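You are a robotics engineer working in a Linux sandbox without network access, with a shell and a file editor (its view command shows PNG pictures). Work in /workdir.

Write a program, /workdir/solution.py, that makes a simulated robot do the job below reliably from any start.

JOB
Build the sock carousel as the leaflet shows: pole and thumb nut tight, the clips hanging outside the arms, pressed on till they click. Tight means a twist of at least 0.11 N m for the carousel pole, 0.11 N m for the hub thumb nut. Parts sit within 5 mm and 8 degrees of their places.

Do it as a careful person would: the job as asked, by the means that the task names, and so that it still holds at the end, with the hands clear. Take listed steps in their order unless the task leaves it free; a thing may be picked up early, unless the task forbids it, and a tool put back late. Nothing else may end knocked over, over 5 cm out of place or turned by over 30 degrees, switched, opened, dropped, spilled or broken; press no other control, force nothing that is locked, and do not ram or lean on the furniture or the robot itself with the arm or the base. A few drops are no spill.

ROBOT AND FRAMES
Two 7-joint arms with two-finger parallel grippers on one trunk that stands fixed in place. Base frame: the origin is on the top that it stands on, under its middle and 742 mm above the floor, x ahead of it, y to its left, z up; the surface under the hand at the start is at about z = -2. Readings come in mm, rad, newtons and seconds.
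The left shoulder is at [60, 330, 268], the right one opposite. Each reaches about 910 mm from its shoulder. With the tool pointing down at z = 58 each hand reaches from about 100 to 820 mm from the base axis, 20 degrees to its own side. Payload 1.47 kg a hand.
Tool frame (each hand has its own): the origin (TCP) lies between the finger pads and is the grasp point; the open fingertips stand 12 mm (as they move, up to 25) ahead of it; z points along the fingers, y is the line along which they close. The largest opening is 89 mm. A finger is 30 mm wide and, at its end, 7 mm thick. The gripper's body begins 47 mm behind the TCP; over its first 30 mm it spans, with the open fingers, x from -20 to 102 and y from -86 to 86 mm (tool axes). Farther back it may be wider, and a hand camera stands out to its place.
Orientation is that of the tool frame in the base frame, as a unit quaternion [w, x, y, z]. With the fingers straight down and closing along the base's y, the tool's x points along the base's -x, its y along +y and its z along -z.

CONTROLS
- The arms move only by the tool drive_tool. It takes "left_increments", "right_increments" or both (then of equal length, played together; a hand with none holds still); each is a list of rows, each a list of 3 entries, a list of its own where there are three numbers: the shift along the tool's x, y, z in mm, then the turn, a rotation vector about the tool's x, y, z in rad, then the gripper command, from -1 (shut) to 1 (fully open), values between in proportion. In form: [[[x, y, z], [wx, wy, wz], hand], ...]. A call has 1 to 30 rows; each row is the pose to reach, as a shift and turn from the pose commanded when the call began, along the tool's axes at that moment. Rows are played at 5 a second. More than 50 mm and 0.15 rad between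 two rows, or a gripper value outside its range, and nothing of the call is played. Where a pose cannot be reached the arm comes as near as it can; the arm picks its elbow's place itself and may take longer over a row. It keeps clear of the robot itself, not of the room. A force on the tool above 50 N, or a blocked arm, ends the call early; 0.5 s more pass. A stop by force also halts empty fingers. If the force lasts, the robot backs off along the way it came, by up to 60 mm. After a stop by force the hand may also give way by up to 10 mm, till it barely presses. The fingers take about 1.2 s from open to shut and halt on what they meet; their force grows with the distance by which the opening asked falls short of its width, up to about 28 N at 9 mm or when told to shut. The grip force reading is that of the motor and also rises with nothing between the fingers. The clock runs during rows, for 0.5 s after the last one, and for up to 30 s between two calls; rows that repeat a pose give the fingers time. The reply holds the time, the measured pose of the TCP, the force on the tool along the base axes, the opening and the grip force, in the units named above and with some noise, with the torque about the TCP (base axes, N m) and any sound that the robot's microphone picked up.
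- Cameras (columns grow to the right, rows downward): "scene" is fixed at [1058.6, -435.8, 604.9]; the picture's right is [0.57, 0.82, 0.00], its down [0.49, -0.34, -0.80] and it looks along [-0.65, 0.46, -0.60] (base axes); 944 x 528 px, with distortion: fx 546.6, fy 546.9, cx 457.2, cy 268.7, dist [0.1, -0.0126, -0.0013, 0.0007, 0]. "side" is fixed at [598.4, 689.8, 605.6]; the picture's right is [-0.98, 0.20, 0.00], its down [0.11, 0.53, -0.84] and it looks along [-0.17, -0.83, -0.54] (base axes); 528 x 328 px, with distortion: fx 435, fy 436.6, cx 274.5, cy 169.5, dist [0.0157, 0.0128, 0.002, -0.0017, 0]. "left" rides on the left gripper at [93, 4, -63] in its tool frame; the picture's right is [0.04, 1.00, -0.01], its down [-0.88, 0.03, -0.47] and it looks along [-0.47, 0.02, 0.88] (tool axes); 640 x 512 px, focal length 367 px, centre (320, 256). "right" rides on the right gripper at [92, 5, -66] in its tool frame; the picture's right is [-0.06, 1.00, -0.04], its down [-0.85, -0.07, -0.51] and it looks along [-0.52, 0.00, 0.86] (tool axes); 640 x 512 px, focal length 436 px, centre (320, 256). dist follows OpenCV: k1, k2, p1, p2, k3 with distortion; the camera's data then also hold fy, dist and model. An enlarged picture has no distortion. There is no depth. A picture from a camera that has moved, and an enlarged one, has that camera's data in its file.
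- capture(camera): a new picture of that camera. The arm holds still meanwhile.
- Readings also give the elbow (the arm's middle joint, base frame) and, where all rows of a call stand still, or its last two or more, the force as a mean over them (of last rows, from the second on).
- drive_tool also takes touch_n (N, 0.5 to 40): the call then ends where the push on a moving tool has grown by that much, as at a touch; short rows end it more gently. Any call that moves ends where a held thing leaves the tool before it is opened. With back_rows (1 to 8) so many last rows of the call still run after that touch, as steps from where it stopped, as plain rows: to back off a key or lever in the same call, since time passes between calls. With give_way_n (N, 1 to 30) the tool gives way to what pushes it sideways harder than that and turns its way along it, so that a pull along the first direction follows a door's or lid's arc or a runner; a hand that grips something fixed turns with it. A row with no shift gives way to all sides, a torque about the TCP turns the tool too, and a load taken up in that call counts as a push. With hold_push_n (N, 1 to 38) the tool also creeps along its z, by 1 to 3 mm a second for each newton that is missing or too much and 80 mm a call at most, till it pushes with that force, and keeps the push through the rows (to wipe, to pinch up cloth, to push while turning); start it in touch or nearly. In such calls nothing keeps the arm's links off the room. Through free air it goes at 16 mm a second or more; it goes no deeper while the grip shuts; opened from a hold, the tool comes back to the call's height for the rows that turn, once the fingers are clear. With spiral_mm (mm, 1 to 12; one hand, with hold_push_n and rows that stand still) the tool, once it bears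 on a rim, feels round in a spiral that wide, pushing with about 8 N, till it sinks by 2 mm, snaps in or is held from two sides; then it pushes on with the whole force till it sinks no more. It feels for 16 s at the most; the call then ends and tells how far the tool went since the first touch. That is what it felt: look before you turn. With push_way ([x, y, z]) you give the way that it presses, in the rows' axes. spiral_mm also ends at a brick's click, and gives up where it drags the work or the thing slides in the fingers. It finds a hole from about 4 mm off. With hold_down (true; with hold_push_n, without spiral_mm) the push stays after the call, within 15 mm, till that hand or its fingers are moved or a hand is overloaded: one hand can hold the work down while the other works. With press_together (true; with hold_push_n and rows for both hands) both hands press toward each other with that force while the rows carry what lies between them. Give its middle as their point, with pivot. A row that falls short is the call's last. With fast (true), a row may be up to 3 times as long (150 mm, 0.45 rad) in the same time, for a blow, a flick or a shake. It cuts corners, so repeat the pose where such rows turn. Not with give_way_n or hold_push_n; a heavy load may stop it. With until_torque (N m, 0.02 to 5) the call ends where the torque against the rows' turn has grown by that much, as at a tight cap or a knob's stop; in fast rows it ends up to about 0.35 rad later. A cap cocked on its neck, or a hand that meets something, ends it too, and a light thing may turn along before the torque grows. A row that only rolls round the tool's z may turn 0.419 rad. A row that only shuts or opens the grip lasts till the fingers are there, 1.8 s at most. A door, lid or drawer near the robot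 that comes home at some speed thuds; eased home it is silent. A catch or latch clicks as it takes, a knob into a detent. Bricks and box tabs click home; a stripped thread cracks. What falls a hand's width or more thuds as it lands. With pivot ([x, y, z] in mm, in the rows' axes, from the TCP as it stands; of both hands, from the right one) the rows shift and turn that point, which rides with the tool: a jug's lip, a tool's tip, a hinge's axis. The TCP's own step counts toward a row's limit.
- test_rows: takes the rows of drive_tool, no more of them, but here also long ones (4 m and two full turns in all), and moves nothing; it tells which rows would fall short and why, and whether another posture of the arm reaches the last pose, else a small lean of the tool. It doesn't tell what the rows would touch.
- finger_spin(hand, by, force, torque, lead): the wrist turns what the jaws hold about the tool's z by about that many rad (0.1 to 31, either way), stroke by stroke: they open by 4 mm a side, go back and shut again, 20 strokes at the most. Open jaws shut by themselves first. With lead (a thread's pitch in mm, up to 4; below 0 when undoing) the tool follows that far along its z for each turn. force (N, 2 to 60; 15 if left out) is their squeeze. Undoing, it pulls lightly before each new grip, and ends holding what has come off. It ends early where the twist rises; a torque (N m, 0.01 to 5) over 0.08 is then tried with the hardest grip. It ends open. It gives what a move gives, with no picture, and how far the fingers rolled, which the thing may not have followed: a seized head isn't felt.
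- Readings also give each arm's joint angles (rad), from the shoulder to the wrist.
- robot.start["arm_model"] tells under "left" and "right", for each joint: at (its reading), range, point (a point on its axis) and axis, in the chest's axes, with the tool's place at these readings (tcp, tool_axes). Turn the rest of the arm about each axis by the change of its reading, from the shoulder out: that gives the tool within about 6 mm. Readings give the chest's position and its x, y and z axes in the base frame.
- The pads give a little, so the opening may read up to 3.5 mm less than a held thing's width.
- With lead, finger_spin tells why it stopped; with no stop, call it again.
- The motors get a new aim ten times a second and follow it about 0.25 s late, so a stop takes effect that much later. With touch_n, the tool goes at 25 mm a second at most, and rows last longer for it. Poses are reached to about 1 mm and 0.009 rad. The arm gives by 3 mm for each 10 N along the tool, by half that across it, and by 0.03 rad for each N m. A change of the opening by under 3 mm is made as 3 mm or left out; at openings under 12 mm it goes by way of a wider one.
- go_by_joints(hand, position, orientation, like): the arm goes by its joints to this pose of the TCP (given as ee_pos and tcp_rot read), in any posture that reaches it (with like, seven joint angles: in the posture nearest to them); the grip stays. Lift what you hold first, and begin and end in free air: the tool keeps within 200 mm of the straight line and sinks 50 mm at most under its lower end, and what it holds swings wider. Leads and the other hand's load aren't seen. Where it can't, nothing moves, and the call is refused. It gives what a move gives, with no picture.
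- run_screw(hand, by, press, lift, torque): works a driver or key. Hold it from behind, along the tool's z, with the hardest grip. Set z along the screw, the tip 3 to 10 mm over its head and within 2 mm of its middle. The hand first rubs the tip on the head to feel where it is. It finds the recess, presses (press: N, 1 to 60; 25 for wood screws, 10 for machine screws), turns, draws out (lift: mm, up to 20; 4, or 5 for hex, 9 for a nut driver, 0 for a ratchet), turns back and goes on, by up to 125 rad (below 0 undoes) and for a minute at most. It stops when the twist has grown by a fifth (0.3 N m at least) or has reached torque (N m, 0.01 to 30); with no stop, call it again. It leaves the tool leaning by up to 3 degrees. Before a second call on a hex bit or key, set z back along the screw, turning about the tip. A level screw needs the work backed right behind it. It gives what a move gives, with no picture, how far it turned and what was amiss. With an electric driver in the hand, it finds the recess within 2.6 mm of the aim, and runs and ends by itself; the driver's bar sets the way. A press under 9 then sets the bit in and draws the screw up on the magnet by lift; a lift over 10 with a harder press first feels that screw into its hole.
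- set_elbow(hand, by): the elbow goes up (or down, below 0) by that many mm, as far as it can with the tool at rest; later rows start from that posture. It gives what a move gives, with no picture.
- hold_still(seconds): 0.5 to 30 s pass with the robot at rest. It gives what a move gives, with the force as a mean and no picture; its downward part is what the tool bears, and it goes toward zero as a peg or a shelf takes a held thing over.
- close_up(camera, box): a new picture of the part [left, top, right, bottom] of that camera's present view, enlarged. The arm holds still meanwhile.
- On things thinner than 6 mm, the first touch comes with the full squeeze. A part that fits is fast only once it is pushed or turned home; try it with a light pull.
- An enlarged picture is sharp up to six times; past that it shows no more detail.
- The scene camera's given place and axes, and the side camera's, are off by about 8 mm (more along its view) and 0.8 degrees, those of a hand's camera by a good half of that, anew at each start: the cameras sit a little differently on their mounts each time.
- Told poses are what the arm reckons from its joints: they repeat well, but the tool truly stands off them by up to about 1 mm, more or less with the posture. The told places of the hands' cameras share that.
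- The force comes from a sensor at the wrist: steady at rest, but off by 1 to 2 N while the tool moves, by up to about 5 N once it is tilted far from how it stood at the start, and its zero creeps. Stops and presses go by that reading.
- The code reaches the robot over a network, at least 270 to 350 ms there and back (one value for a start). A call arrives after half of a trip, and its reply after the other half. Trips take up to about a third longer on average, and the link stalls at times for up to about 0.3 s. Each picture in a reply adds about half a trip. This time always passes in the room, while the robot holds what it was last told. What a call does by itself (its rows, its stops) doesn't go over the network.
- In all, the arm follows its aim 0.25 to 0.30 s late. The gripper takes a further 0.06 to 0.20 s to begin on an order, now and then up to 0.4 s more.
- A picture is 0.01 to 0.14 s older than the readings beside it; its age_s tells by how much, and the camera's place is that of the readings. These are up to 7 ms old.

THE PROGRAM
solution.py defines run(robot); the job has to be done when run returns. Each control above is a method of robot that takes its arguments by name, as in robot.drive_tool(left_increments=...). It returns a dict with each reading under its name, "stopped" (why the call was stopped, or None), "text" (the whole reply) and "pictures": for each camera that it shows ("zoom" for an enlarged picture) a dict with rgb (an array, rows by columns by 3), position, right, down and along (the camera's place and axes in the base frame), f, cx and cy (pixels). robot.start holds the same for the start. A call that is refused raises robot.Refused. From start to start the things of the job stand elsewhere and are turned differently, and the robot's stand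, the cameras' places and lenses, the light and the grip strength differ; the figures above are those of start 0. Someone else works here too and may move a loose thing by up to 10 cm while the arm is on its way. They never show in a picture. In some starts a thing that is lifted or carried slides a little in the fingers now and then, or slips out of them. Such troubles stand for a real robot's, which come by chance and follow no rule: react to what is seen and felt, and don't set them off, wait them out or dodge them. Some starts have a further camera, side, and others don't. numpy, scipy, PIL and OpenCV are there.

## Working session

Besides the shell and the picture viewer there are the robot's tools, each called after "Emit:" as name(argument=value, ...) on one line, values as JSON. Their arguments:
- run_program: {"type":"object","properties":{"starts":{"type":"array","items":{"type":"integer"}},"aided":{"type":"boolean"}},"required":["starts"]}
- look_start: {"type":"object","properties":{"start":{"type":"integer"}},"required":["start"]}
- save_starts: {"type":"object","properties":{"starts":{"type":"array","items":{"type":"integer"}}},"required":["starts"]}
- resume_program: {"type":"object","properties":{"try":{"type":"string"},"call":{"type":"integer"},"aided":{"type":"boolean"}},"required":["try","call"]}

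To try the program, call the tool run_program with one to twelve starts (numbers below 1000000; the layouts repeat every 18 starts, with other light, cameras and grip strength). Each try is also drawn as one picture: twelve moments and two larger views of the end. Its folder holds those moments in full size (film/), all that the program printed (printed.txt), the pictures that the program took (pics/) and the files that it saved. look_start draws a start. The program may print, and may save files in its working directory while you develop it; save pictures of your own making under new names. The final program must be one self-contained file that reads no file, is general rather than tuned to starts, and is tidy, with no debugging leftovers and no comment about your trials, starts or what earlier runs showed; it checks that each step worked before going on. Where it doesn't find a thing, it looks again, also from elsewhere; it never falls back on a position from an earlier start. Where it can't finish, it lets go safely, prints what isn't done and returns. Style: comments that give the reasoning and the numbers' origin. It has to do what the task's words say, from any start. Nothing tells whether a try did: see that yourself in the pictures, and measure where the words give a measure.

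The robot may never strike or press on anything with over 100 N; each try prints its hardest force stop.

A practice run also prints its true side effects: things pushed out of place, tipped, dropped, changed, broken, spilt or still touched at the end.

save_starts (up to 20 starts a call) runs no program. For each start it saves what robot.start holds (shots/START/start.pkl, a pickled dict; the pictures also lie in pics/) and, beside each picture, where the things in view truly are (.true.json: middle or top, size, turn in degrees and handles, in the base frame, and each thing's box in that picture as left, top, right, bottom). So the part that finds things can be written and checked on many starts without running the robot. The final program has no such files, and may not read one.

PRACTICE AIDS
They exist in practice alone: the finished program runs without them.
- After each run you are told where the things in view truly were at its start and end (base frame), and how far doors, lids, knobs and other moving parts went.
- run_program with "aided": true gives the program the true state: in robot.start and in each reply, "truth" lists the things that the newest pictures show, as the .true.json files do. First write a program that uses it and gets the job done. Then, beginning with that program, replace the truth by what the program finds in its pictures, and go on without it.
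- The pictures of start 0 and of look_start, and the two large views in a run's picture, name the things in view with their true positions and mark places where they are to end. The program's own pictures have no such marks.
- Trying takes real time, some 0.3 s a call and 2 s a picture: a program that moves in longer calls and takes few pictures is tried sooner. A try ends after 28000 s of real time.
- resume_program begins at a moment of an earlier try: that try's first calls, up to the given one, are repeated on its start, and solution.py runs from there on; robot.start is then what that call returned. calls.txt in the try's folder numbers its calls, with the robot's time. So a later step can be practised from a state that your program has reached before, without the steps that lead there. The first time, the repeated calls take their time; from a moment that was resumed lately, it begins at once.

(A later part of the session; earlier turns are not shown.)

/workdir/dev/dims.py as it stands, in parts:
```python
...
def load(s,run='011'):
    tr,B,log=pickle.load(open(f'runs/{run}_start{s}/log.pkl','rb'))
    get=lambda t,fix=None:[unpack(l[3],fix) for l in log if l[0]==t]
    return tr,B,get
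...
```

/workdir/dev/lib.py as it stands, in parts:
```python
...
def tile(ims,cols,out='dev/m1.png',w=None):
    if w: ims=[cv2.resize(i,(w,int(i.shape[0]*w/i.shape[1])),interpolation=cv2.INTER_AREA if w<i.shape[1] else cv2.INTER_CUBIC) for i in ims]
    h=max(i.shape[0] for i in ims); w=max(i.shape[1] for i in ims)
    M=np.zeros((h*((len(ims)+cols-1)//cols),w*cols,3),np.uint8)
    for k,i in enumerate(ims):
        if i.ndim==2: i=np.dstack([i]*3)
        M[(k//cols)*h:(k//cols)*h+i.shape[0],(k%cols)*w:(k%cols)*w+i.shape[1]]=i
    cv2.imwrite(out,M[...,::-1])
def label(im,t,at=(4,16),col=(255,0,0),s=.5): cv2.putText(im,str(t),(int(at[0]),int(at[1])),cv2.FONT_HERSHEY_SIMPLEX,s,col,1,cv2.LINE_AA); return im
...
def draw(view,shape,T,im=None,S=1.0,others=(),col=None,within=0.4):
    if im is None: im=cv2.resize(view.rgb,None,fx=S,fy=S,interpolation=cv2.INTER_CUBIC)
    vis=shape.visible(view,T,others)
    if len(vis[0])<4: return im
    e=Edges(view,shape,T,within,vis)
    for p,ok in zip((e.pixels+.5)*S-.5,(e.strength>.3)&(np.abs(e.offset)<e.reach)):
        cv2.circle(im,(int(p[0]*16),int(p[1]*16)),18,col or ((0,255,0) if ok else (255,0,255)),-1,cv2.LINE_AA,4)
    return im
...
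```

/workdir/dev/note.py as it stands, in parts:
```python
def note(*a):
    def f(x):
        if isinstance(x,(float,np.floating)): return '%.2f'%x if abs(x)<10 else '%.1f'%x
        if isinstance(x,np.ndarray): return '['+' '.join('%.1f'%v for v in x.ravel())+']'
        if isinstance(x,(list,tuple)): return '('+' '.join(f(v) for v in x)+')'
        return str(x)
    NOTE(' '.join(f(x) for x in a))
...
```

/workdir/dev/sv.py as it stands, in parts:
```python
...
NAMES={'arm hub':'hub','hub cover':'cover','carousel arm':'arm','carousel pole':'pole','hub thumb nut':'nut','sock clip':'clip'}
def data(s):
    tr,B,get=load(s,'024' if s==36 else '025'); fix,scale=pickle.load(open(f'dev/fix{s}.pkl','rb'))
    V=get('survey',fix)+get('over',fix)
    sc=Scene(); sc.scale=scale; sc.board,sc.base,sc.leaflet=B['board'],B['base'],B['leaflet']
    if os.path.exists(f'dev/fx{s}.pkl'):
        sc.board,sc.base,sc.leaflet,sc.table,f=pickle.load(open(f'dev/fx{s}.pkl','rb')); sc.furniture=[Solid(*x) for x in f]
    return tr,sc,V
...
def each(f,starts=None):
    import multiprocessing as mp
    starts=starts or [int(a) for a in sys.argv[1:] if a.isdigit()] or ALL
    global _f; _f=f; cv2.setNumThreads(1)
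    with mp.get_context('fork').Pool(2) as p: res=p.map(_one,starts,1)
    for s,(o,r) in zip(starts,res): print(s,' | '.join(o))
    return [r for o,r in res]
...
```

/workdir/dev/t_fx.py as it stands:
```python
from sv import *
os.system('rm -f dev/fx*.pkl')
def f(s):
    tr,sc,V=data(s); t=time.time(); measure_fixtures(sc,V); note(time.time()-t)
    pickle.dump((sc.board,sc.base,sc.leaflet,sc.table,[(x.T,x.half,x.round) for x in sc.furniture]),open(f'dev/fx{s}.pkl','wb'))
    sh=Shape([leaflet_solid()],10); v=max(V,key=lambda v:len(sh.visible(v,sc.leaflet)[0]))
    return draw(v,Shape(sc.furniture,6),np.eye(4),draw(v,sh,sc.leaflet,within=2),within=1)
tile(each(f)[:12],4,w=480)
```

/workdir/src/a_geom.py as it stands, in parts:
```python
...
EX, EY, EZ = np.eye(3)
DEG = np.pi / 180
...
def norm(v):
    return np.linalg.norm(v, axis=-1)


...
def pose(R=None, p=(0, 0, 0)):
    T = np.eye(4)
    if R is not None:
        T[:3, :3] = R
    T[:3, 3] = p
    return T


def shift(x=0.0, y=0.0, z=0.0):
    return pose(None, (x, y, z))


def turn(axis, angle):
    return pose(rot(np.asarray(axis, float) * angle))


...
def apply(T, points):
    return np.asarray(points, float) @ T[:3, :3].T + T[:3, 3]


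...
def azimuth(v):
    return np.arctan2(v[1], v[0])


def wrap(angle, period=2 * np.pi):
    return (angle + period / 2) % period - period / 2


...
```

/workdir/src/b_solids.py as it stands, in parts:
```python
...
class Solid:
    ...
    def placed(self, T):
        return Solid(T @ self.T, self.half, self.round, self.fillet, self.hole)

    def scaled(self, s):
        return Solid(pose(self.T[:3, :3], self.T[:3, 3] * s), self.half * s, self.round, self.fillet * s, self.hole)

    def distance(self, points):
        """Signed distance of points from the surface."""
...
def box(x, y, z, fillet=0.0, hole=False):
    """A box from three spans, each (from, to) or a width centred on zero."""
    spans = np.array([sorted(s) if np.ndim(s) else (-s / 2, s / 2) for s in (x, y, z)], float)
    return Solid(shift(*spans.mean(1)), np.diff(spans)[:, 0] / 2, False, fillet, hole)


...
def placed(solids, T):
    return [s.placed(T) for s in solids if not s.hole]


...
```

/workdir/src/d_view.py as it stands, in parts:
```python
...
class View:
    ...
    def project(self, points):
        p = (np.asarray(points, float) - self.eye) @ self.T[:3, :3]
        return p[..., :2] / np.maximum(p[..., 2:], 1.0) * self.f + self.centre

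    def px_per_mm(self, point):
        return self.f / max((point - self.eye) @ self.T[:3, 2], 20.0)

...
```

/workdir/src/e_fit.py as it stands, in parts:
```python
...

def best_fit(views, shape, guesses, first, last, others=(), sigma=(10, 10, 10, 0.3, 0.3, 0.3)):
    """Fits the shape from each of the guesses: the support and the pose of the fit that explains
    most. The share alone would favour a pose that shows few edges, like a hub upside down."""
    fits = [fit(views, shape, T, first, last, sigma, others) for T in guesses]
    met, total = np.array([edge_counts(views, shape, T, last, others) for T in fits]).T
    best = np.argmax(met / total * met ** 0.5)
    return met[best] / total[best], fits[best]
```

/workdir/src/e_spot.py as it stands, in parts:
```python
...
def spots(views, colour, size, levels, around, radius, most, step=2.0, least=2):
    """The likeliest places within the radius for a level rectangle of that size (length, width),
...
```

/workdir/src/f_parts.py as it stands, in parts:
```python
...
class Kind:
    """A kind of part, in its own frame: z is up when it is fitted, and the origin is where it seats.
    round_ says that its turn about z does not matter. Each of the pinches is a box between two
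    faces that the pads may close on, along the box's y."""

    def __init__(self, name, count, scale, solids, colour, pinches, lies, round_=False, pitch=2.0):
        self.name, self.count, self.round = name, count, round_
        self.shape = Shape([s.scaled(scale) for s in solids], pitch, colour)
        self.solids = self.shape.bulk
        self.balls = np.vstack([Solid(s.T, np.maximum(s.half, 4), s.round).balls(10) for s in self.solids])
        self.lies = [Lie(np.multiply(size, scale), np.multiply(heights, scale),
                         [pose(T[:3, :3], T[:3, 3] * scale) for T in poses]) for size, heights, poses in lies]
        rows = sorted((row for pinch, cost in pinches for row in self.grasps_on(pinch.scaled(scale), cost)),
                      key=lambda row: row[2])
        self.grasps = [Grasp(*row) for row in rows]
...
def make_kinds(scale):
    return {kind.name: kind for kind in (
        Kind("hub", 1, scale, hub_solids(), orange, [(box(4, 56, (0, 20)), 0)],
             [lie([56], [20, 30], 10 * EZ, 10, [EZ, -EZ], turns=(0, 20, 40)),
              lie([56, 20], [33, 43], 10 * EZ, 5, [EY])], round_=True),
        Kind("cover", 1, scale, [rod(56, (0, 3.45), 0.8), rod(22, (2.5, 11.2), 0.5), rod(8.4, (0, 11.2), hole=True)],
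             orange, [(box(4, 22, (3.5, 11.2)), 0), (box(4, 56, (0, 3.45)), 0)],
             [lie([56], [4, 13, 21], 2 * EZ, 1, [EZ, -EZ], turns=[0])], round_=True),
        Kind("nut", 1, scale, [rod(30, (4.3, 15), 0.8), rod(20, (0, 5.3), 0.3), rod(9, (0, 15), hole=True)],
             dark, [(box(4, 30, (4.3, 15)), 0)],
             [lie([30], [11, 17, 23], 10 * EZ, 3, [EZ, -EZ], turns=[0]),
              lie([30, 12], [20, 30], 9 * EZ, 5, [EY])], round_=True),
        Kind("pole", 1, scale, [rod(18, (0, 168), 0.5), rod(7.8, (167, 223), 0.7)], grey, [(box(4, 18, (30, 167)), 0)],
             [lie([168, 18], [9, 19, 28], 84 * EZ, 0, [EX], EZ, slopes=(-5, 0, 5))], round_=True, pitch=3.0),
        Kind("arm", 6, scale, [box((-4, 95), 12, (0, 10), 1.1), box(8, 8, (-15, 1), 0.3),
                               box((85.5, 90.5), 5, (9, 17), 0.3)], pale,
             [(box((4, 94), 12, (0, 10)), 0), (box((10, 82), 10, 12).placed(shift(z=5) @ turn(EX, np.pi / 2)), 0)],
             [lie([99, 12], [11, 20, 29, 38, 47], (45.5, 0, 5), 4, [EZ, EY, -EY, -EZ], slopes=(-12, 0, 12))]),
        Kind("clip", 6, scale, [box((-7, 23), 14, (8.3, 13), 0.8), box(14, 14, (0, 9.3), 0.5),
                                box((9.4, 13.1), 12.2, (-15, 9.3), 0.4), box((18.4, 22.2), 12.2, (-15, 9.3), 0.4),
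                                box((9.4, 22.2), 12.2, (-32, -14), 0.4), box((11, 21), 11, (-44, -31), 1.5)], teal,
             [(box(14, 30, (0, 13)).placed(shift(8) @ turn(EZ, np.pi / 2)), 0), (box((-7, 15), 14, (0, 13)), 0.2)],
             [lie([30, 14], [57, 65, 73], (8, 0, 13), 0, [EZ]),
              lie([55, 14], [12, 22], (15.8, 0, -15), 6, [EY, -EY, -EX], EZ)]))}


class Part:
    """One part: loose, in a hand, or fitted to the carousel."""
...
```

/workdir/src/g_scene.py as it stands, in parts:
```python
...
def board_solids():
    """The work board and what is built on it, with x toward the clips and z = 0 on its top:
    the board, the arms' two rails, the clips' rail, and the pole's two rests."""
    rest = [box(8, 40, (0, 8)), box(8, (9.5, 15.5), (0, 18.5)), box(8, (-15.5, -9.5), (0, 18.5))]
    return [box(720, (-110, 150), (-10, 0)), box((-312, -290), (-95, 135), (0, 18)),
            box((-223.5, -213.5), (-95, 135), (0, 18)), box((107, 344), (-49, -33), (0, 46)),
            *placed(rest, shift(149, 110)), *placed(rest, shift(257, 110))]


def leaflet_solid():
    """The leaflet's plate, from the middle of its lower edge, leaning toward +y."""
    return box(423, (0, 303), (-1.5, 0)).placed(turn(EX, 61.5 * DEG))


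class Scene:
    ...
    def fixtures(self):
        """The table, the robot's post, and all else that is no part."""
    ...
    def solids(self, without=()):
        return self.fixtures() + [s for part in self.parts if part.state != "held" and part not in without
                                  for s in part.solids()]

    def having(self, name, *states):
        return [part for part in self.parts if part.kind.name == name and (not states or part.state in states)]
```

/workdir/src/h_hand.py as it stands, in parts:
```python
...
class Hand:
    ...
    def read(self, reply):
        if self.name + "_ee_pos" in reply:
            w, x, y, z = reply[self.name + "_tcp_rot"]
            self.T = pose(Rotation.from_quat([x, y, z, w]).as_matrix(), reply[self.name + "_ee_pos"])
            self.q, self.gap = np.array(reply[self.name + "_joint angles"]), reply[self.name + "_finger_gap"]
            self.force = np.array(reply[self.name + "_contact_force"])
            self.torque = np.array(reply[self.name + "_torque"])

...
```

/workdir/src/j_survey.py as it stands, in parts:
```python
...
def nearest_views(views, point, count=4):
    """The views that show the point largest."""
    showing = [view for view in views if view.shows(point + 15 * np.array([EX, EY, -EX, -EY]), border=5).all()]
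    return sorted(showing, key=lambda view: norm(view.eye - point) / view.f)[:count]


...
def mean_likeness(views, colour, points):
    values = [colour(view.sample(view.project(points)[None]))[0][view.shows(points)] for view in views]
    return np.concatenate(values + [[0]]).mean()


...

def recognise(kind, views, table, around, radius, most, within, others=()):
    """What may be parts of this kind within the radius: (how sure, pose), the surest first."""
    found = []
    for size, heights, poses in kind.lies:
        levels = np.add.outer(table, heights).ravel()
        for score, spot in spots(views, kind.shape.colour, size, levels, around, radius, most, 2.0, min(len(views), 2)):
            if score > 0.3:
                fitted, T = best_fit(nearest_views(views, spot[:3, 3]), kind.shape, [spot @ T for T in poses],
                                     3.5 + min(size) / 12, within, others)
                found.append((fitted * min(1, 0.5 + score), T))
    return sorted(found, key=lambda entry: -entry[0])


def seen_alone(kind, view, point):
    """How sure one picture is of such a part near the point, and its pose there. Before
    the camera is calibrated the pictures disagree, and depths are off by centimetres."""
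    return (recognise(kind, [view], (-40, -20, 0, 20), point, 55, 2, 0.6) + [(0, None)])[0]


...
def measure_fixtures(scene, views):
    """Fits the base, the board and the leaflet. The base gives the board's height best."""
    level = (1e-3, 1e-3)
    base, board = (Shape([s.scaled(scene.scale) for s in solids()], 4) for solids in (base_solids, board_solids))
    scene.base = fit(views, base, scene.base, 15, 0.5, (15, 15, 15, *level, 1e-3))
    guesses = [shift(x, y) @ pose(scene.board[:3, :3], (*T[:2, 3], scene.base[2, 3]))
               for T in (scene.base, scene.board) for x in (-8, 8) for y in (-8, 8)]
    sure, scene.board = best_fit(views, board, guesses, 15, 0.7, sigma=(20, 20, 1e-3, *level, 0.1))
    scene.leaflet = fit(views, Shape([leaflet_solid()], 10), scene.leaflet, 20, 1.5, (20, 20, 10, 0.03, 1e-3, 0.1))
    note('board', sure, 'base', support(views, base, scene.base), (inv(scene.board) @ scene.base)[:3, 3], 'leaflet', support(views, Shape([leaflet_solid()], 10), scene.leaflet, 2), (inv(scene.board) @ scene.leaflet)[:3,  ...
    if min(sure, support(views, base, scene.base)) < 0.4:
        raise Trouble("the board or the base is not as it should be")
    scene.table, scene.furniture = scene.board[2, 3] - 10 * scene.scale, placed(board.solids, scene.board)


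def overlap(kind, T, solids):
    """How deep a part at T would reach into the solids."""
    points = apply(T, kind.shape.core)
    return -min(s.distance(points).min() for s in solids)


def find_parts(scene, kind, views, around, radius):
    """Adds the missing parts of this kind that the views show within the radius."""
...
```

```bash
cd /workdir && sed -i 's/turn(EX, 61.5 \* DEG)/turn(EX, 60 * DEG)/' src/g_scene.py && python3 - <<'E'
p='src/j_survey.py'; s=open(p).read()
s=s.replace('''    guesses = [shift(x, y) @ pose(scene.board[:3, :3], (*T[:2, 3], scene.base[2, 3]))
               for T in (scene.base, scene.board) for x in (-8, 8) for y in (-8, 8)]
    sure, scene.board = best_fit(views, board, guesses, 15, 0.7,''','''    guesses = [pose(scene.board[:3, :3], (*T[:2, 3], scene.base[2, 3])) @ turn(EZ, angle * DEG)
               for T in (scene.base, scene.board) for angle in range(-6, 7, 2)]
    sure, scene.board = best_fit(views, board, guesses, 12, 0.7,''')
open(p,'w').write(s)
E
OMP_NUM_THREADS=1 python3 dev/t_fx.py | cut -c1-14 | tr '\n' ' '
cat > dev/t3.py <<'E'
from sv import *
ims=[]
for s in (37,46,51):
    tr,sc,V=data(s); K=make_kinds(sc.scale); res=pickle.load(open(f'dev/cand{s}.pkl','rb'))
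    for n in ('arm','clip'):
        for sure,T in res[n][:9]:
            k=K[n]; m=apply(T,k.shape.middle); v=nearest_views(V,m,1)[0]; S=200/(v.px_per_mm(m)*k.shape.size*1.15)
            im=draw(v,k.shape,T,S=S,others=sc.furniture,within=.5); c=(v.project(m)*S)
            ims.append(label(cv2.getRectSubPix(im,(200,200),tuple(map(float,c))),'%.2f o%.1f'%(sure,overlap(k,T,sc.fixtures()))))
tile(ims,9)
E
python3 dev/t3.py
```

```text
36 board 0.71  37 board 0.71  38 board 0.70  39 board 0.70  40 board 0.74  41 board 0.75  43 board 0.72  44 board 0.75  46 board 0.76  47 board 0.64  49 board 0.71  50 board 0.73  51 board 0.75  
```

View /workdir/dev/m1.png

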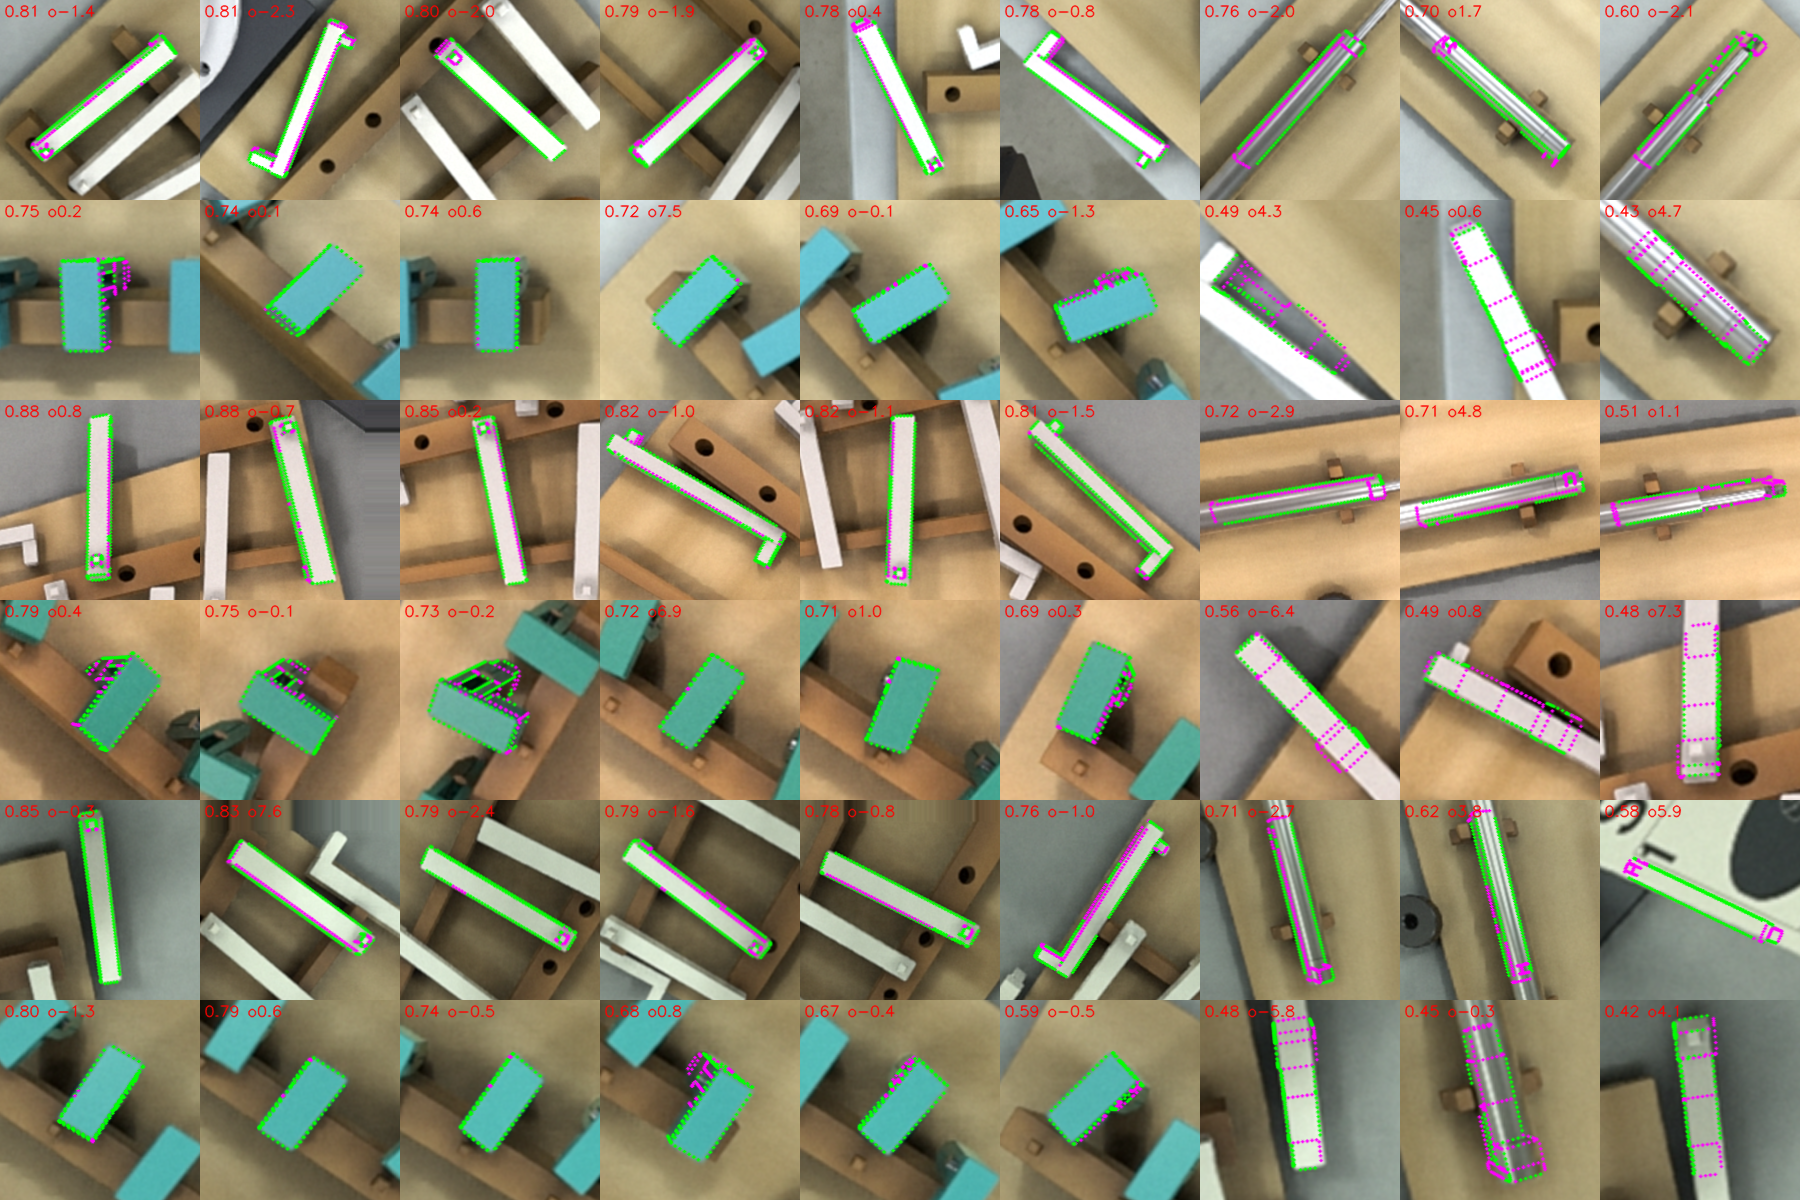

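```bash
cd /workdir && python3 - <<'E'
p='src/e_fit.py'; s=open(p).read()
s=s.replace('''def best_fit(''','''def overlap(shape, T, solids):
    """How deep the shape at T would reach into the solids."""
    points = apply(T, shape.core)
    return -min([s.distance(points).min() for s in solids] + [0])


def best_fit(''')
s=s.replace('''    best = np.argmax(met / total * met ** 0.5)
''','''    met *= [0.5 if overlap(shape, T, others) > 3 else 1 for T in fits]
    best = np.argmax(met / total * met ** 0.5)
''')
open(p,'w').write(s)
p='src/g_scene.py'; s=open(p).read()
s=s.replace('''the board, the arms' two rails, the clips' rail, and the pole's two rests."""''','''the board, the arms' two rails (one with room for pegs), the clips' rail, and the pole's two rests."""''')
s=s.replace('''    return [box(720, (-110, 150), (-10, 0)), box((-312, -290), (-95, 135), (0, 18)),
            box((-223.5, -213.5), (-95, 135), (0, 18)), box((107, 344), (-49, -33), (0, 46)),
''','''    rails = [box(x, (-95, 135), (0, 18)) for x in ((-312, -305), (-297, -290), (-223.5, -213.5))]
    return [box(720, (-110, 150), (-10, 0)), *rails, box((107, 344), (-49, -33), (0, 46)),
''')
open(p,'w').write(s)
p='src/j_survey.py'; s=open(p).read()
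a=s.index('def recognise'); b=s.index('def seen_alone')
s=s[:a]+'''def recognise(kind, views, table, around, radius, most, within, others=()):
    """What may be parts of this kind within the radius: (support, pose), the likeliest first."""
    found, colour = [], kind.shape.colour
    for size, heights, poses in kind.lies:
        levels = np.add.outer(table, heights).ravel()
        for score, spot in spots(views, colour, size, levels, around, radius, most, 2.0, min(len(views), 2)):
            near = nearest_views(views, spot[:3, 3], 6)
            face = apply(spot, np.outer(np.linspace(-0.4, 0.4, 9) * size[0], EX))
            if score > 0.3 and mean_likeness(near, colour, face) > 0.25:
                sure, T = best_fit(near, kind.shape, [spot @ T for T in poses], 3.5 + min(size) / 12, within, others)
                found.append((sure + 0.3 * score, len(found), sure, T))
    return [entry[2:] for entry in sorted(found, reverse=True)]


'''+s[b:]
a=s.index('def overlap')
s=s[:a]+'''def find_parts(scene, views, around, radius):
    """Adds the missing parts that the views show within the radius. The kinds come
    in such an order that a place is taken before a likeness could claim it."""
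    for kind in scene.kinds.values():
        if scene.lacks(kind.name):
            for sure, T in recognise(kind, views, scene.table, around, radius, 2 * kind.count + 3, 0.5, scene.solids()):
                if scene.lacks(kind.name) and sure > kind.proof and overlap(kind.shape, T, scene.solids()) < 3 and all(
                        norm(part.middle - apply(T, kind.shape.middle)) > 9 for part in scene.parts):
                    scene.parts.append(Part(kind, T))
                    note('found', kind.name, sure, scene.parts[-1].middle, T[2, 2])


'''
open(p,'w').write(s)
p='src/g_scene.py'; s=open(p).read()
s=s.rstrip()+'''

    def lacks(self, name):
        return self.kinds[name].count - len(self.having(name))


'''
open(p,'w').write(s)
p='src/f_parts.py'; s=open(p).read()
s=s.replace('''    faces that the pads may close on, along the box's y."""

    def __init__(self, name, count, scale, solids, colour, pinches, lies, round_=False, pitch=2.0):
        self.name, self.count, self.round = name, count, round_''','''    faces that the pads may close on, along the box's y. proof is the least share of its edges
    that pictures must bear out."""

    def __init__(self, name, count, scale, solids, colour, pinches, lies, round_=False, pitch=2.0, proof=0.5):
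        self.name, self.count, self.round, self.proof = name, count, round_, proof''')
s=s.replace("round_=True, pitch=3.0)","round_=True, pitch=3.0, proof=0.4)").replace("[EY, -EY, -EX], EZ)]))}","[EY, -EY, -EX], EZ)], proof=0.4))}")
open(p,'w').write(s)
E
cat > dev/t_parts.py <<'E'
from sv import *
import lib
def f(s):
    tr,sc,V=data(s); sc.kinds=make_kinds(sc.scale); out=lib.NOTE; L=[]; lib.NOTE=L.append
    sc.furniture=placed([x.scaled(sc.scale) for x in board_solids()],sc.board)
    t=time.time(); find_parts(sc,V,sc.board[:3,3],500); lib.NOTE=out
    note(len(sc.parts),'%ds'%(time.time()-t),[min([float(l.split()[2]) for l in L if n in l]+[1.]) for n in sc.kinds])
    for x in tr:
        P=sc.having(NAMES[x['name']])
        p=min(P,key=lambda p:norm(p.middle-x['centre'])) if P else None
        if p is None or norm(p.middle-x['centre'])>2.5: note('MISS',x['name'],x['centre'],p and p.middle); continue
        tilt=np.arccos(p.T[2,2])/DEG; dy=wrap(azimuth(p.T[:3,0])-x['yaw']*DEG)/DEG
        if p.kind.name=='pole': dy=wrap(azimuth(p.T[:3,2])+np.pi/2-x['yaw']*DEG)/DEG
        if abs(tilt-x['tilt'])>5 or (abs(dy)>4 and p.kind.name in('arm','clip','pole')): note('ROT',x['name'],x['centre'],x['tilt'],tilt,dy)
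    pickle.dump([(p.kind.name,p.T) for p in sc.parts],open(f'dev/parts{s}.pkl','wb'))
each(f)
E
OMP_NUM_THREADS=1 timeout 570 python3 dev/t_parts.py
```

```text
36 16 46s (0.95 0.96 0.93 0.72 0.76 0.70)
37 16 47s (0.87 0.88 0.55 0.45 0.74 0.60) | ROT carousel arm (433.0 -395.0 0.00) 90 81.5 0.35 | MISS carousel pole (703.0 -170.0 20.0) [705.5 -168.7 21.6] | MISS hub thumb nut (403.0 -123.0 3.00) [403.3 -123.4 0.3]
38 16 52s (0.93 0.98 0.94 0.72 0.70 0.69)
39 16 54s (0.96 0.96 0.90 0.72 0.66 0.48) | MISS sock clip (641.0 -348.0 31.0) [643.6 -351.8 29.2]
40 16 51s (0.82 0.94 0.91 0.73 0.60 0.72) | ROT carousel pole (710.0 -136.0 17.0) 93 92.1 -15.9
41 16 49s (0.90 0.96 0.96 0.66 0.80 0.68)
43 16 53s (0.89 0.92 0.96 0.69 0.79 0.69) | MISS carousel pole (510.0 -59.0 20.0) [509.4 -57.5 17.7] | MISS sock clip (678.0 11.0 33.0) [679.7 12.3 31.6]
44 15 48s (1.00 0.89 0.87 0.57 0.78 0.66) | MISS arm hub (358.0 -399.0 18.0) None
46 16 46s (0.90 0.95 0.96 0.51 0.77 0.65) | ROT carousel arm (264.0 -507.0 9.00) 90 79.7 0.11 | MISS sock clip (620.0 -65.0 32.0) [622.1 -66.9 31.3]
47 16 49s (0.77 0.91 0.55 0.43 0.74 0.73) | MISS carousel pole (730.0 -271.0 23.0) [730.6 -268.2 23.6] | ROT hub thumb nut (781.0 -224.0 6.00) 26 176.2 56.2
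49 16 54s (0.87 0.92 0.63 0.76 0.67 0.60) | MISS carousel arm (192.0 -238.0 17.0) [196.7 -238.2 16.6] | ROT hub thumb nut (905.0 -359.0 2.00) 0 167.6 112.8 | MISS sock clip (835.0 -299.0 35.0) [836.2 -297.1 33.0]
50 16 51s (0.95 0.92 0.94 0.68 0.76 0.69)
51 16 50s (0.89 0.92 0.63 0.69 0.78 0.66) | MISS hub thumb nut (699.0 44.0 3.00) [698.5 45.3 -1.3]
```

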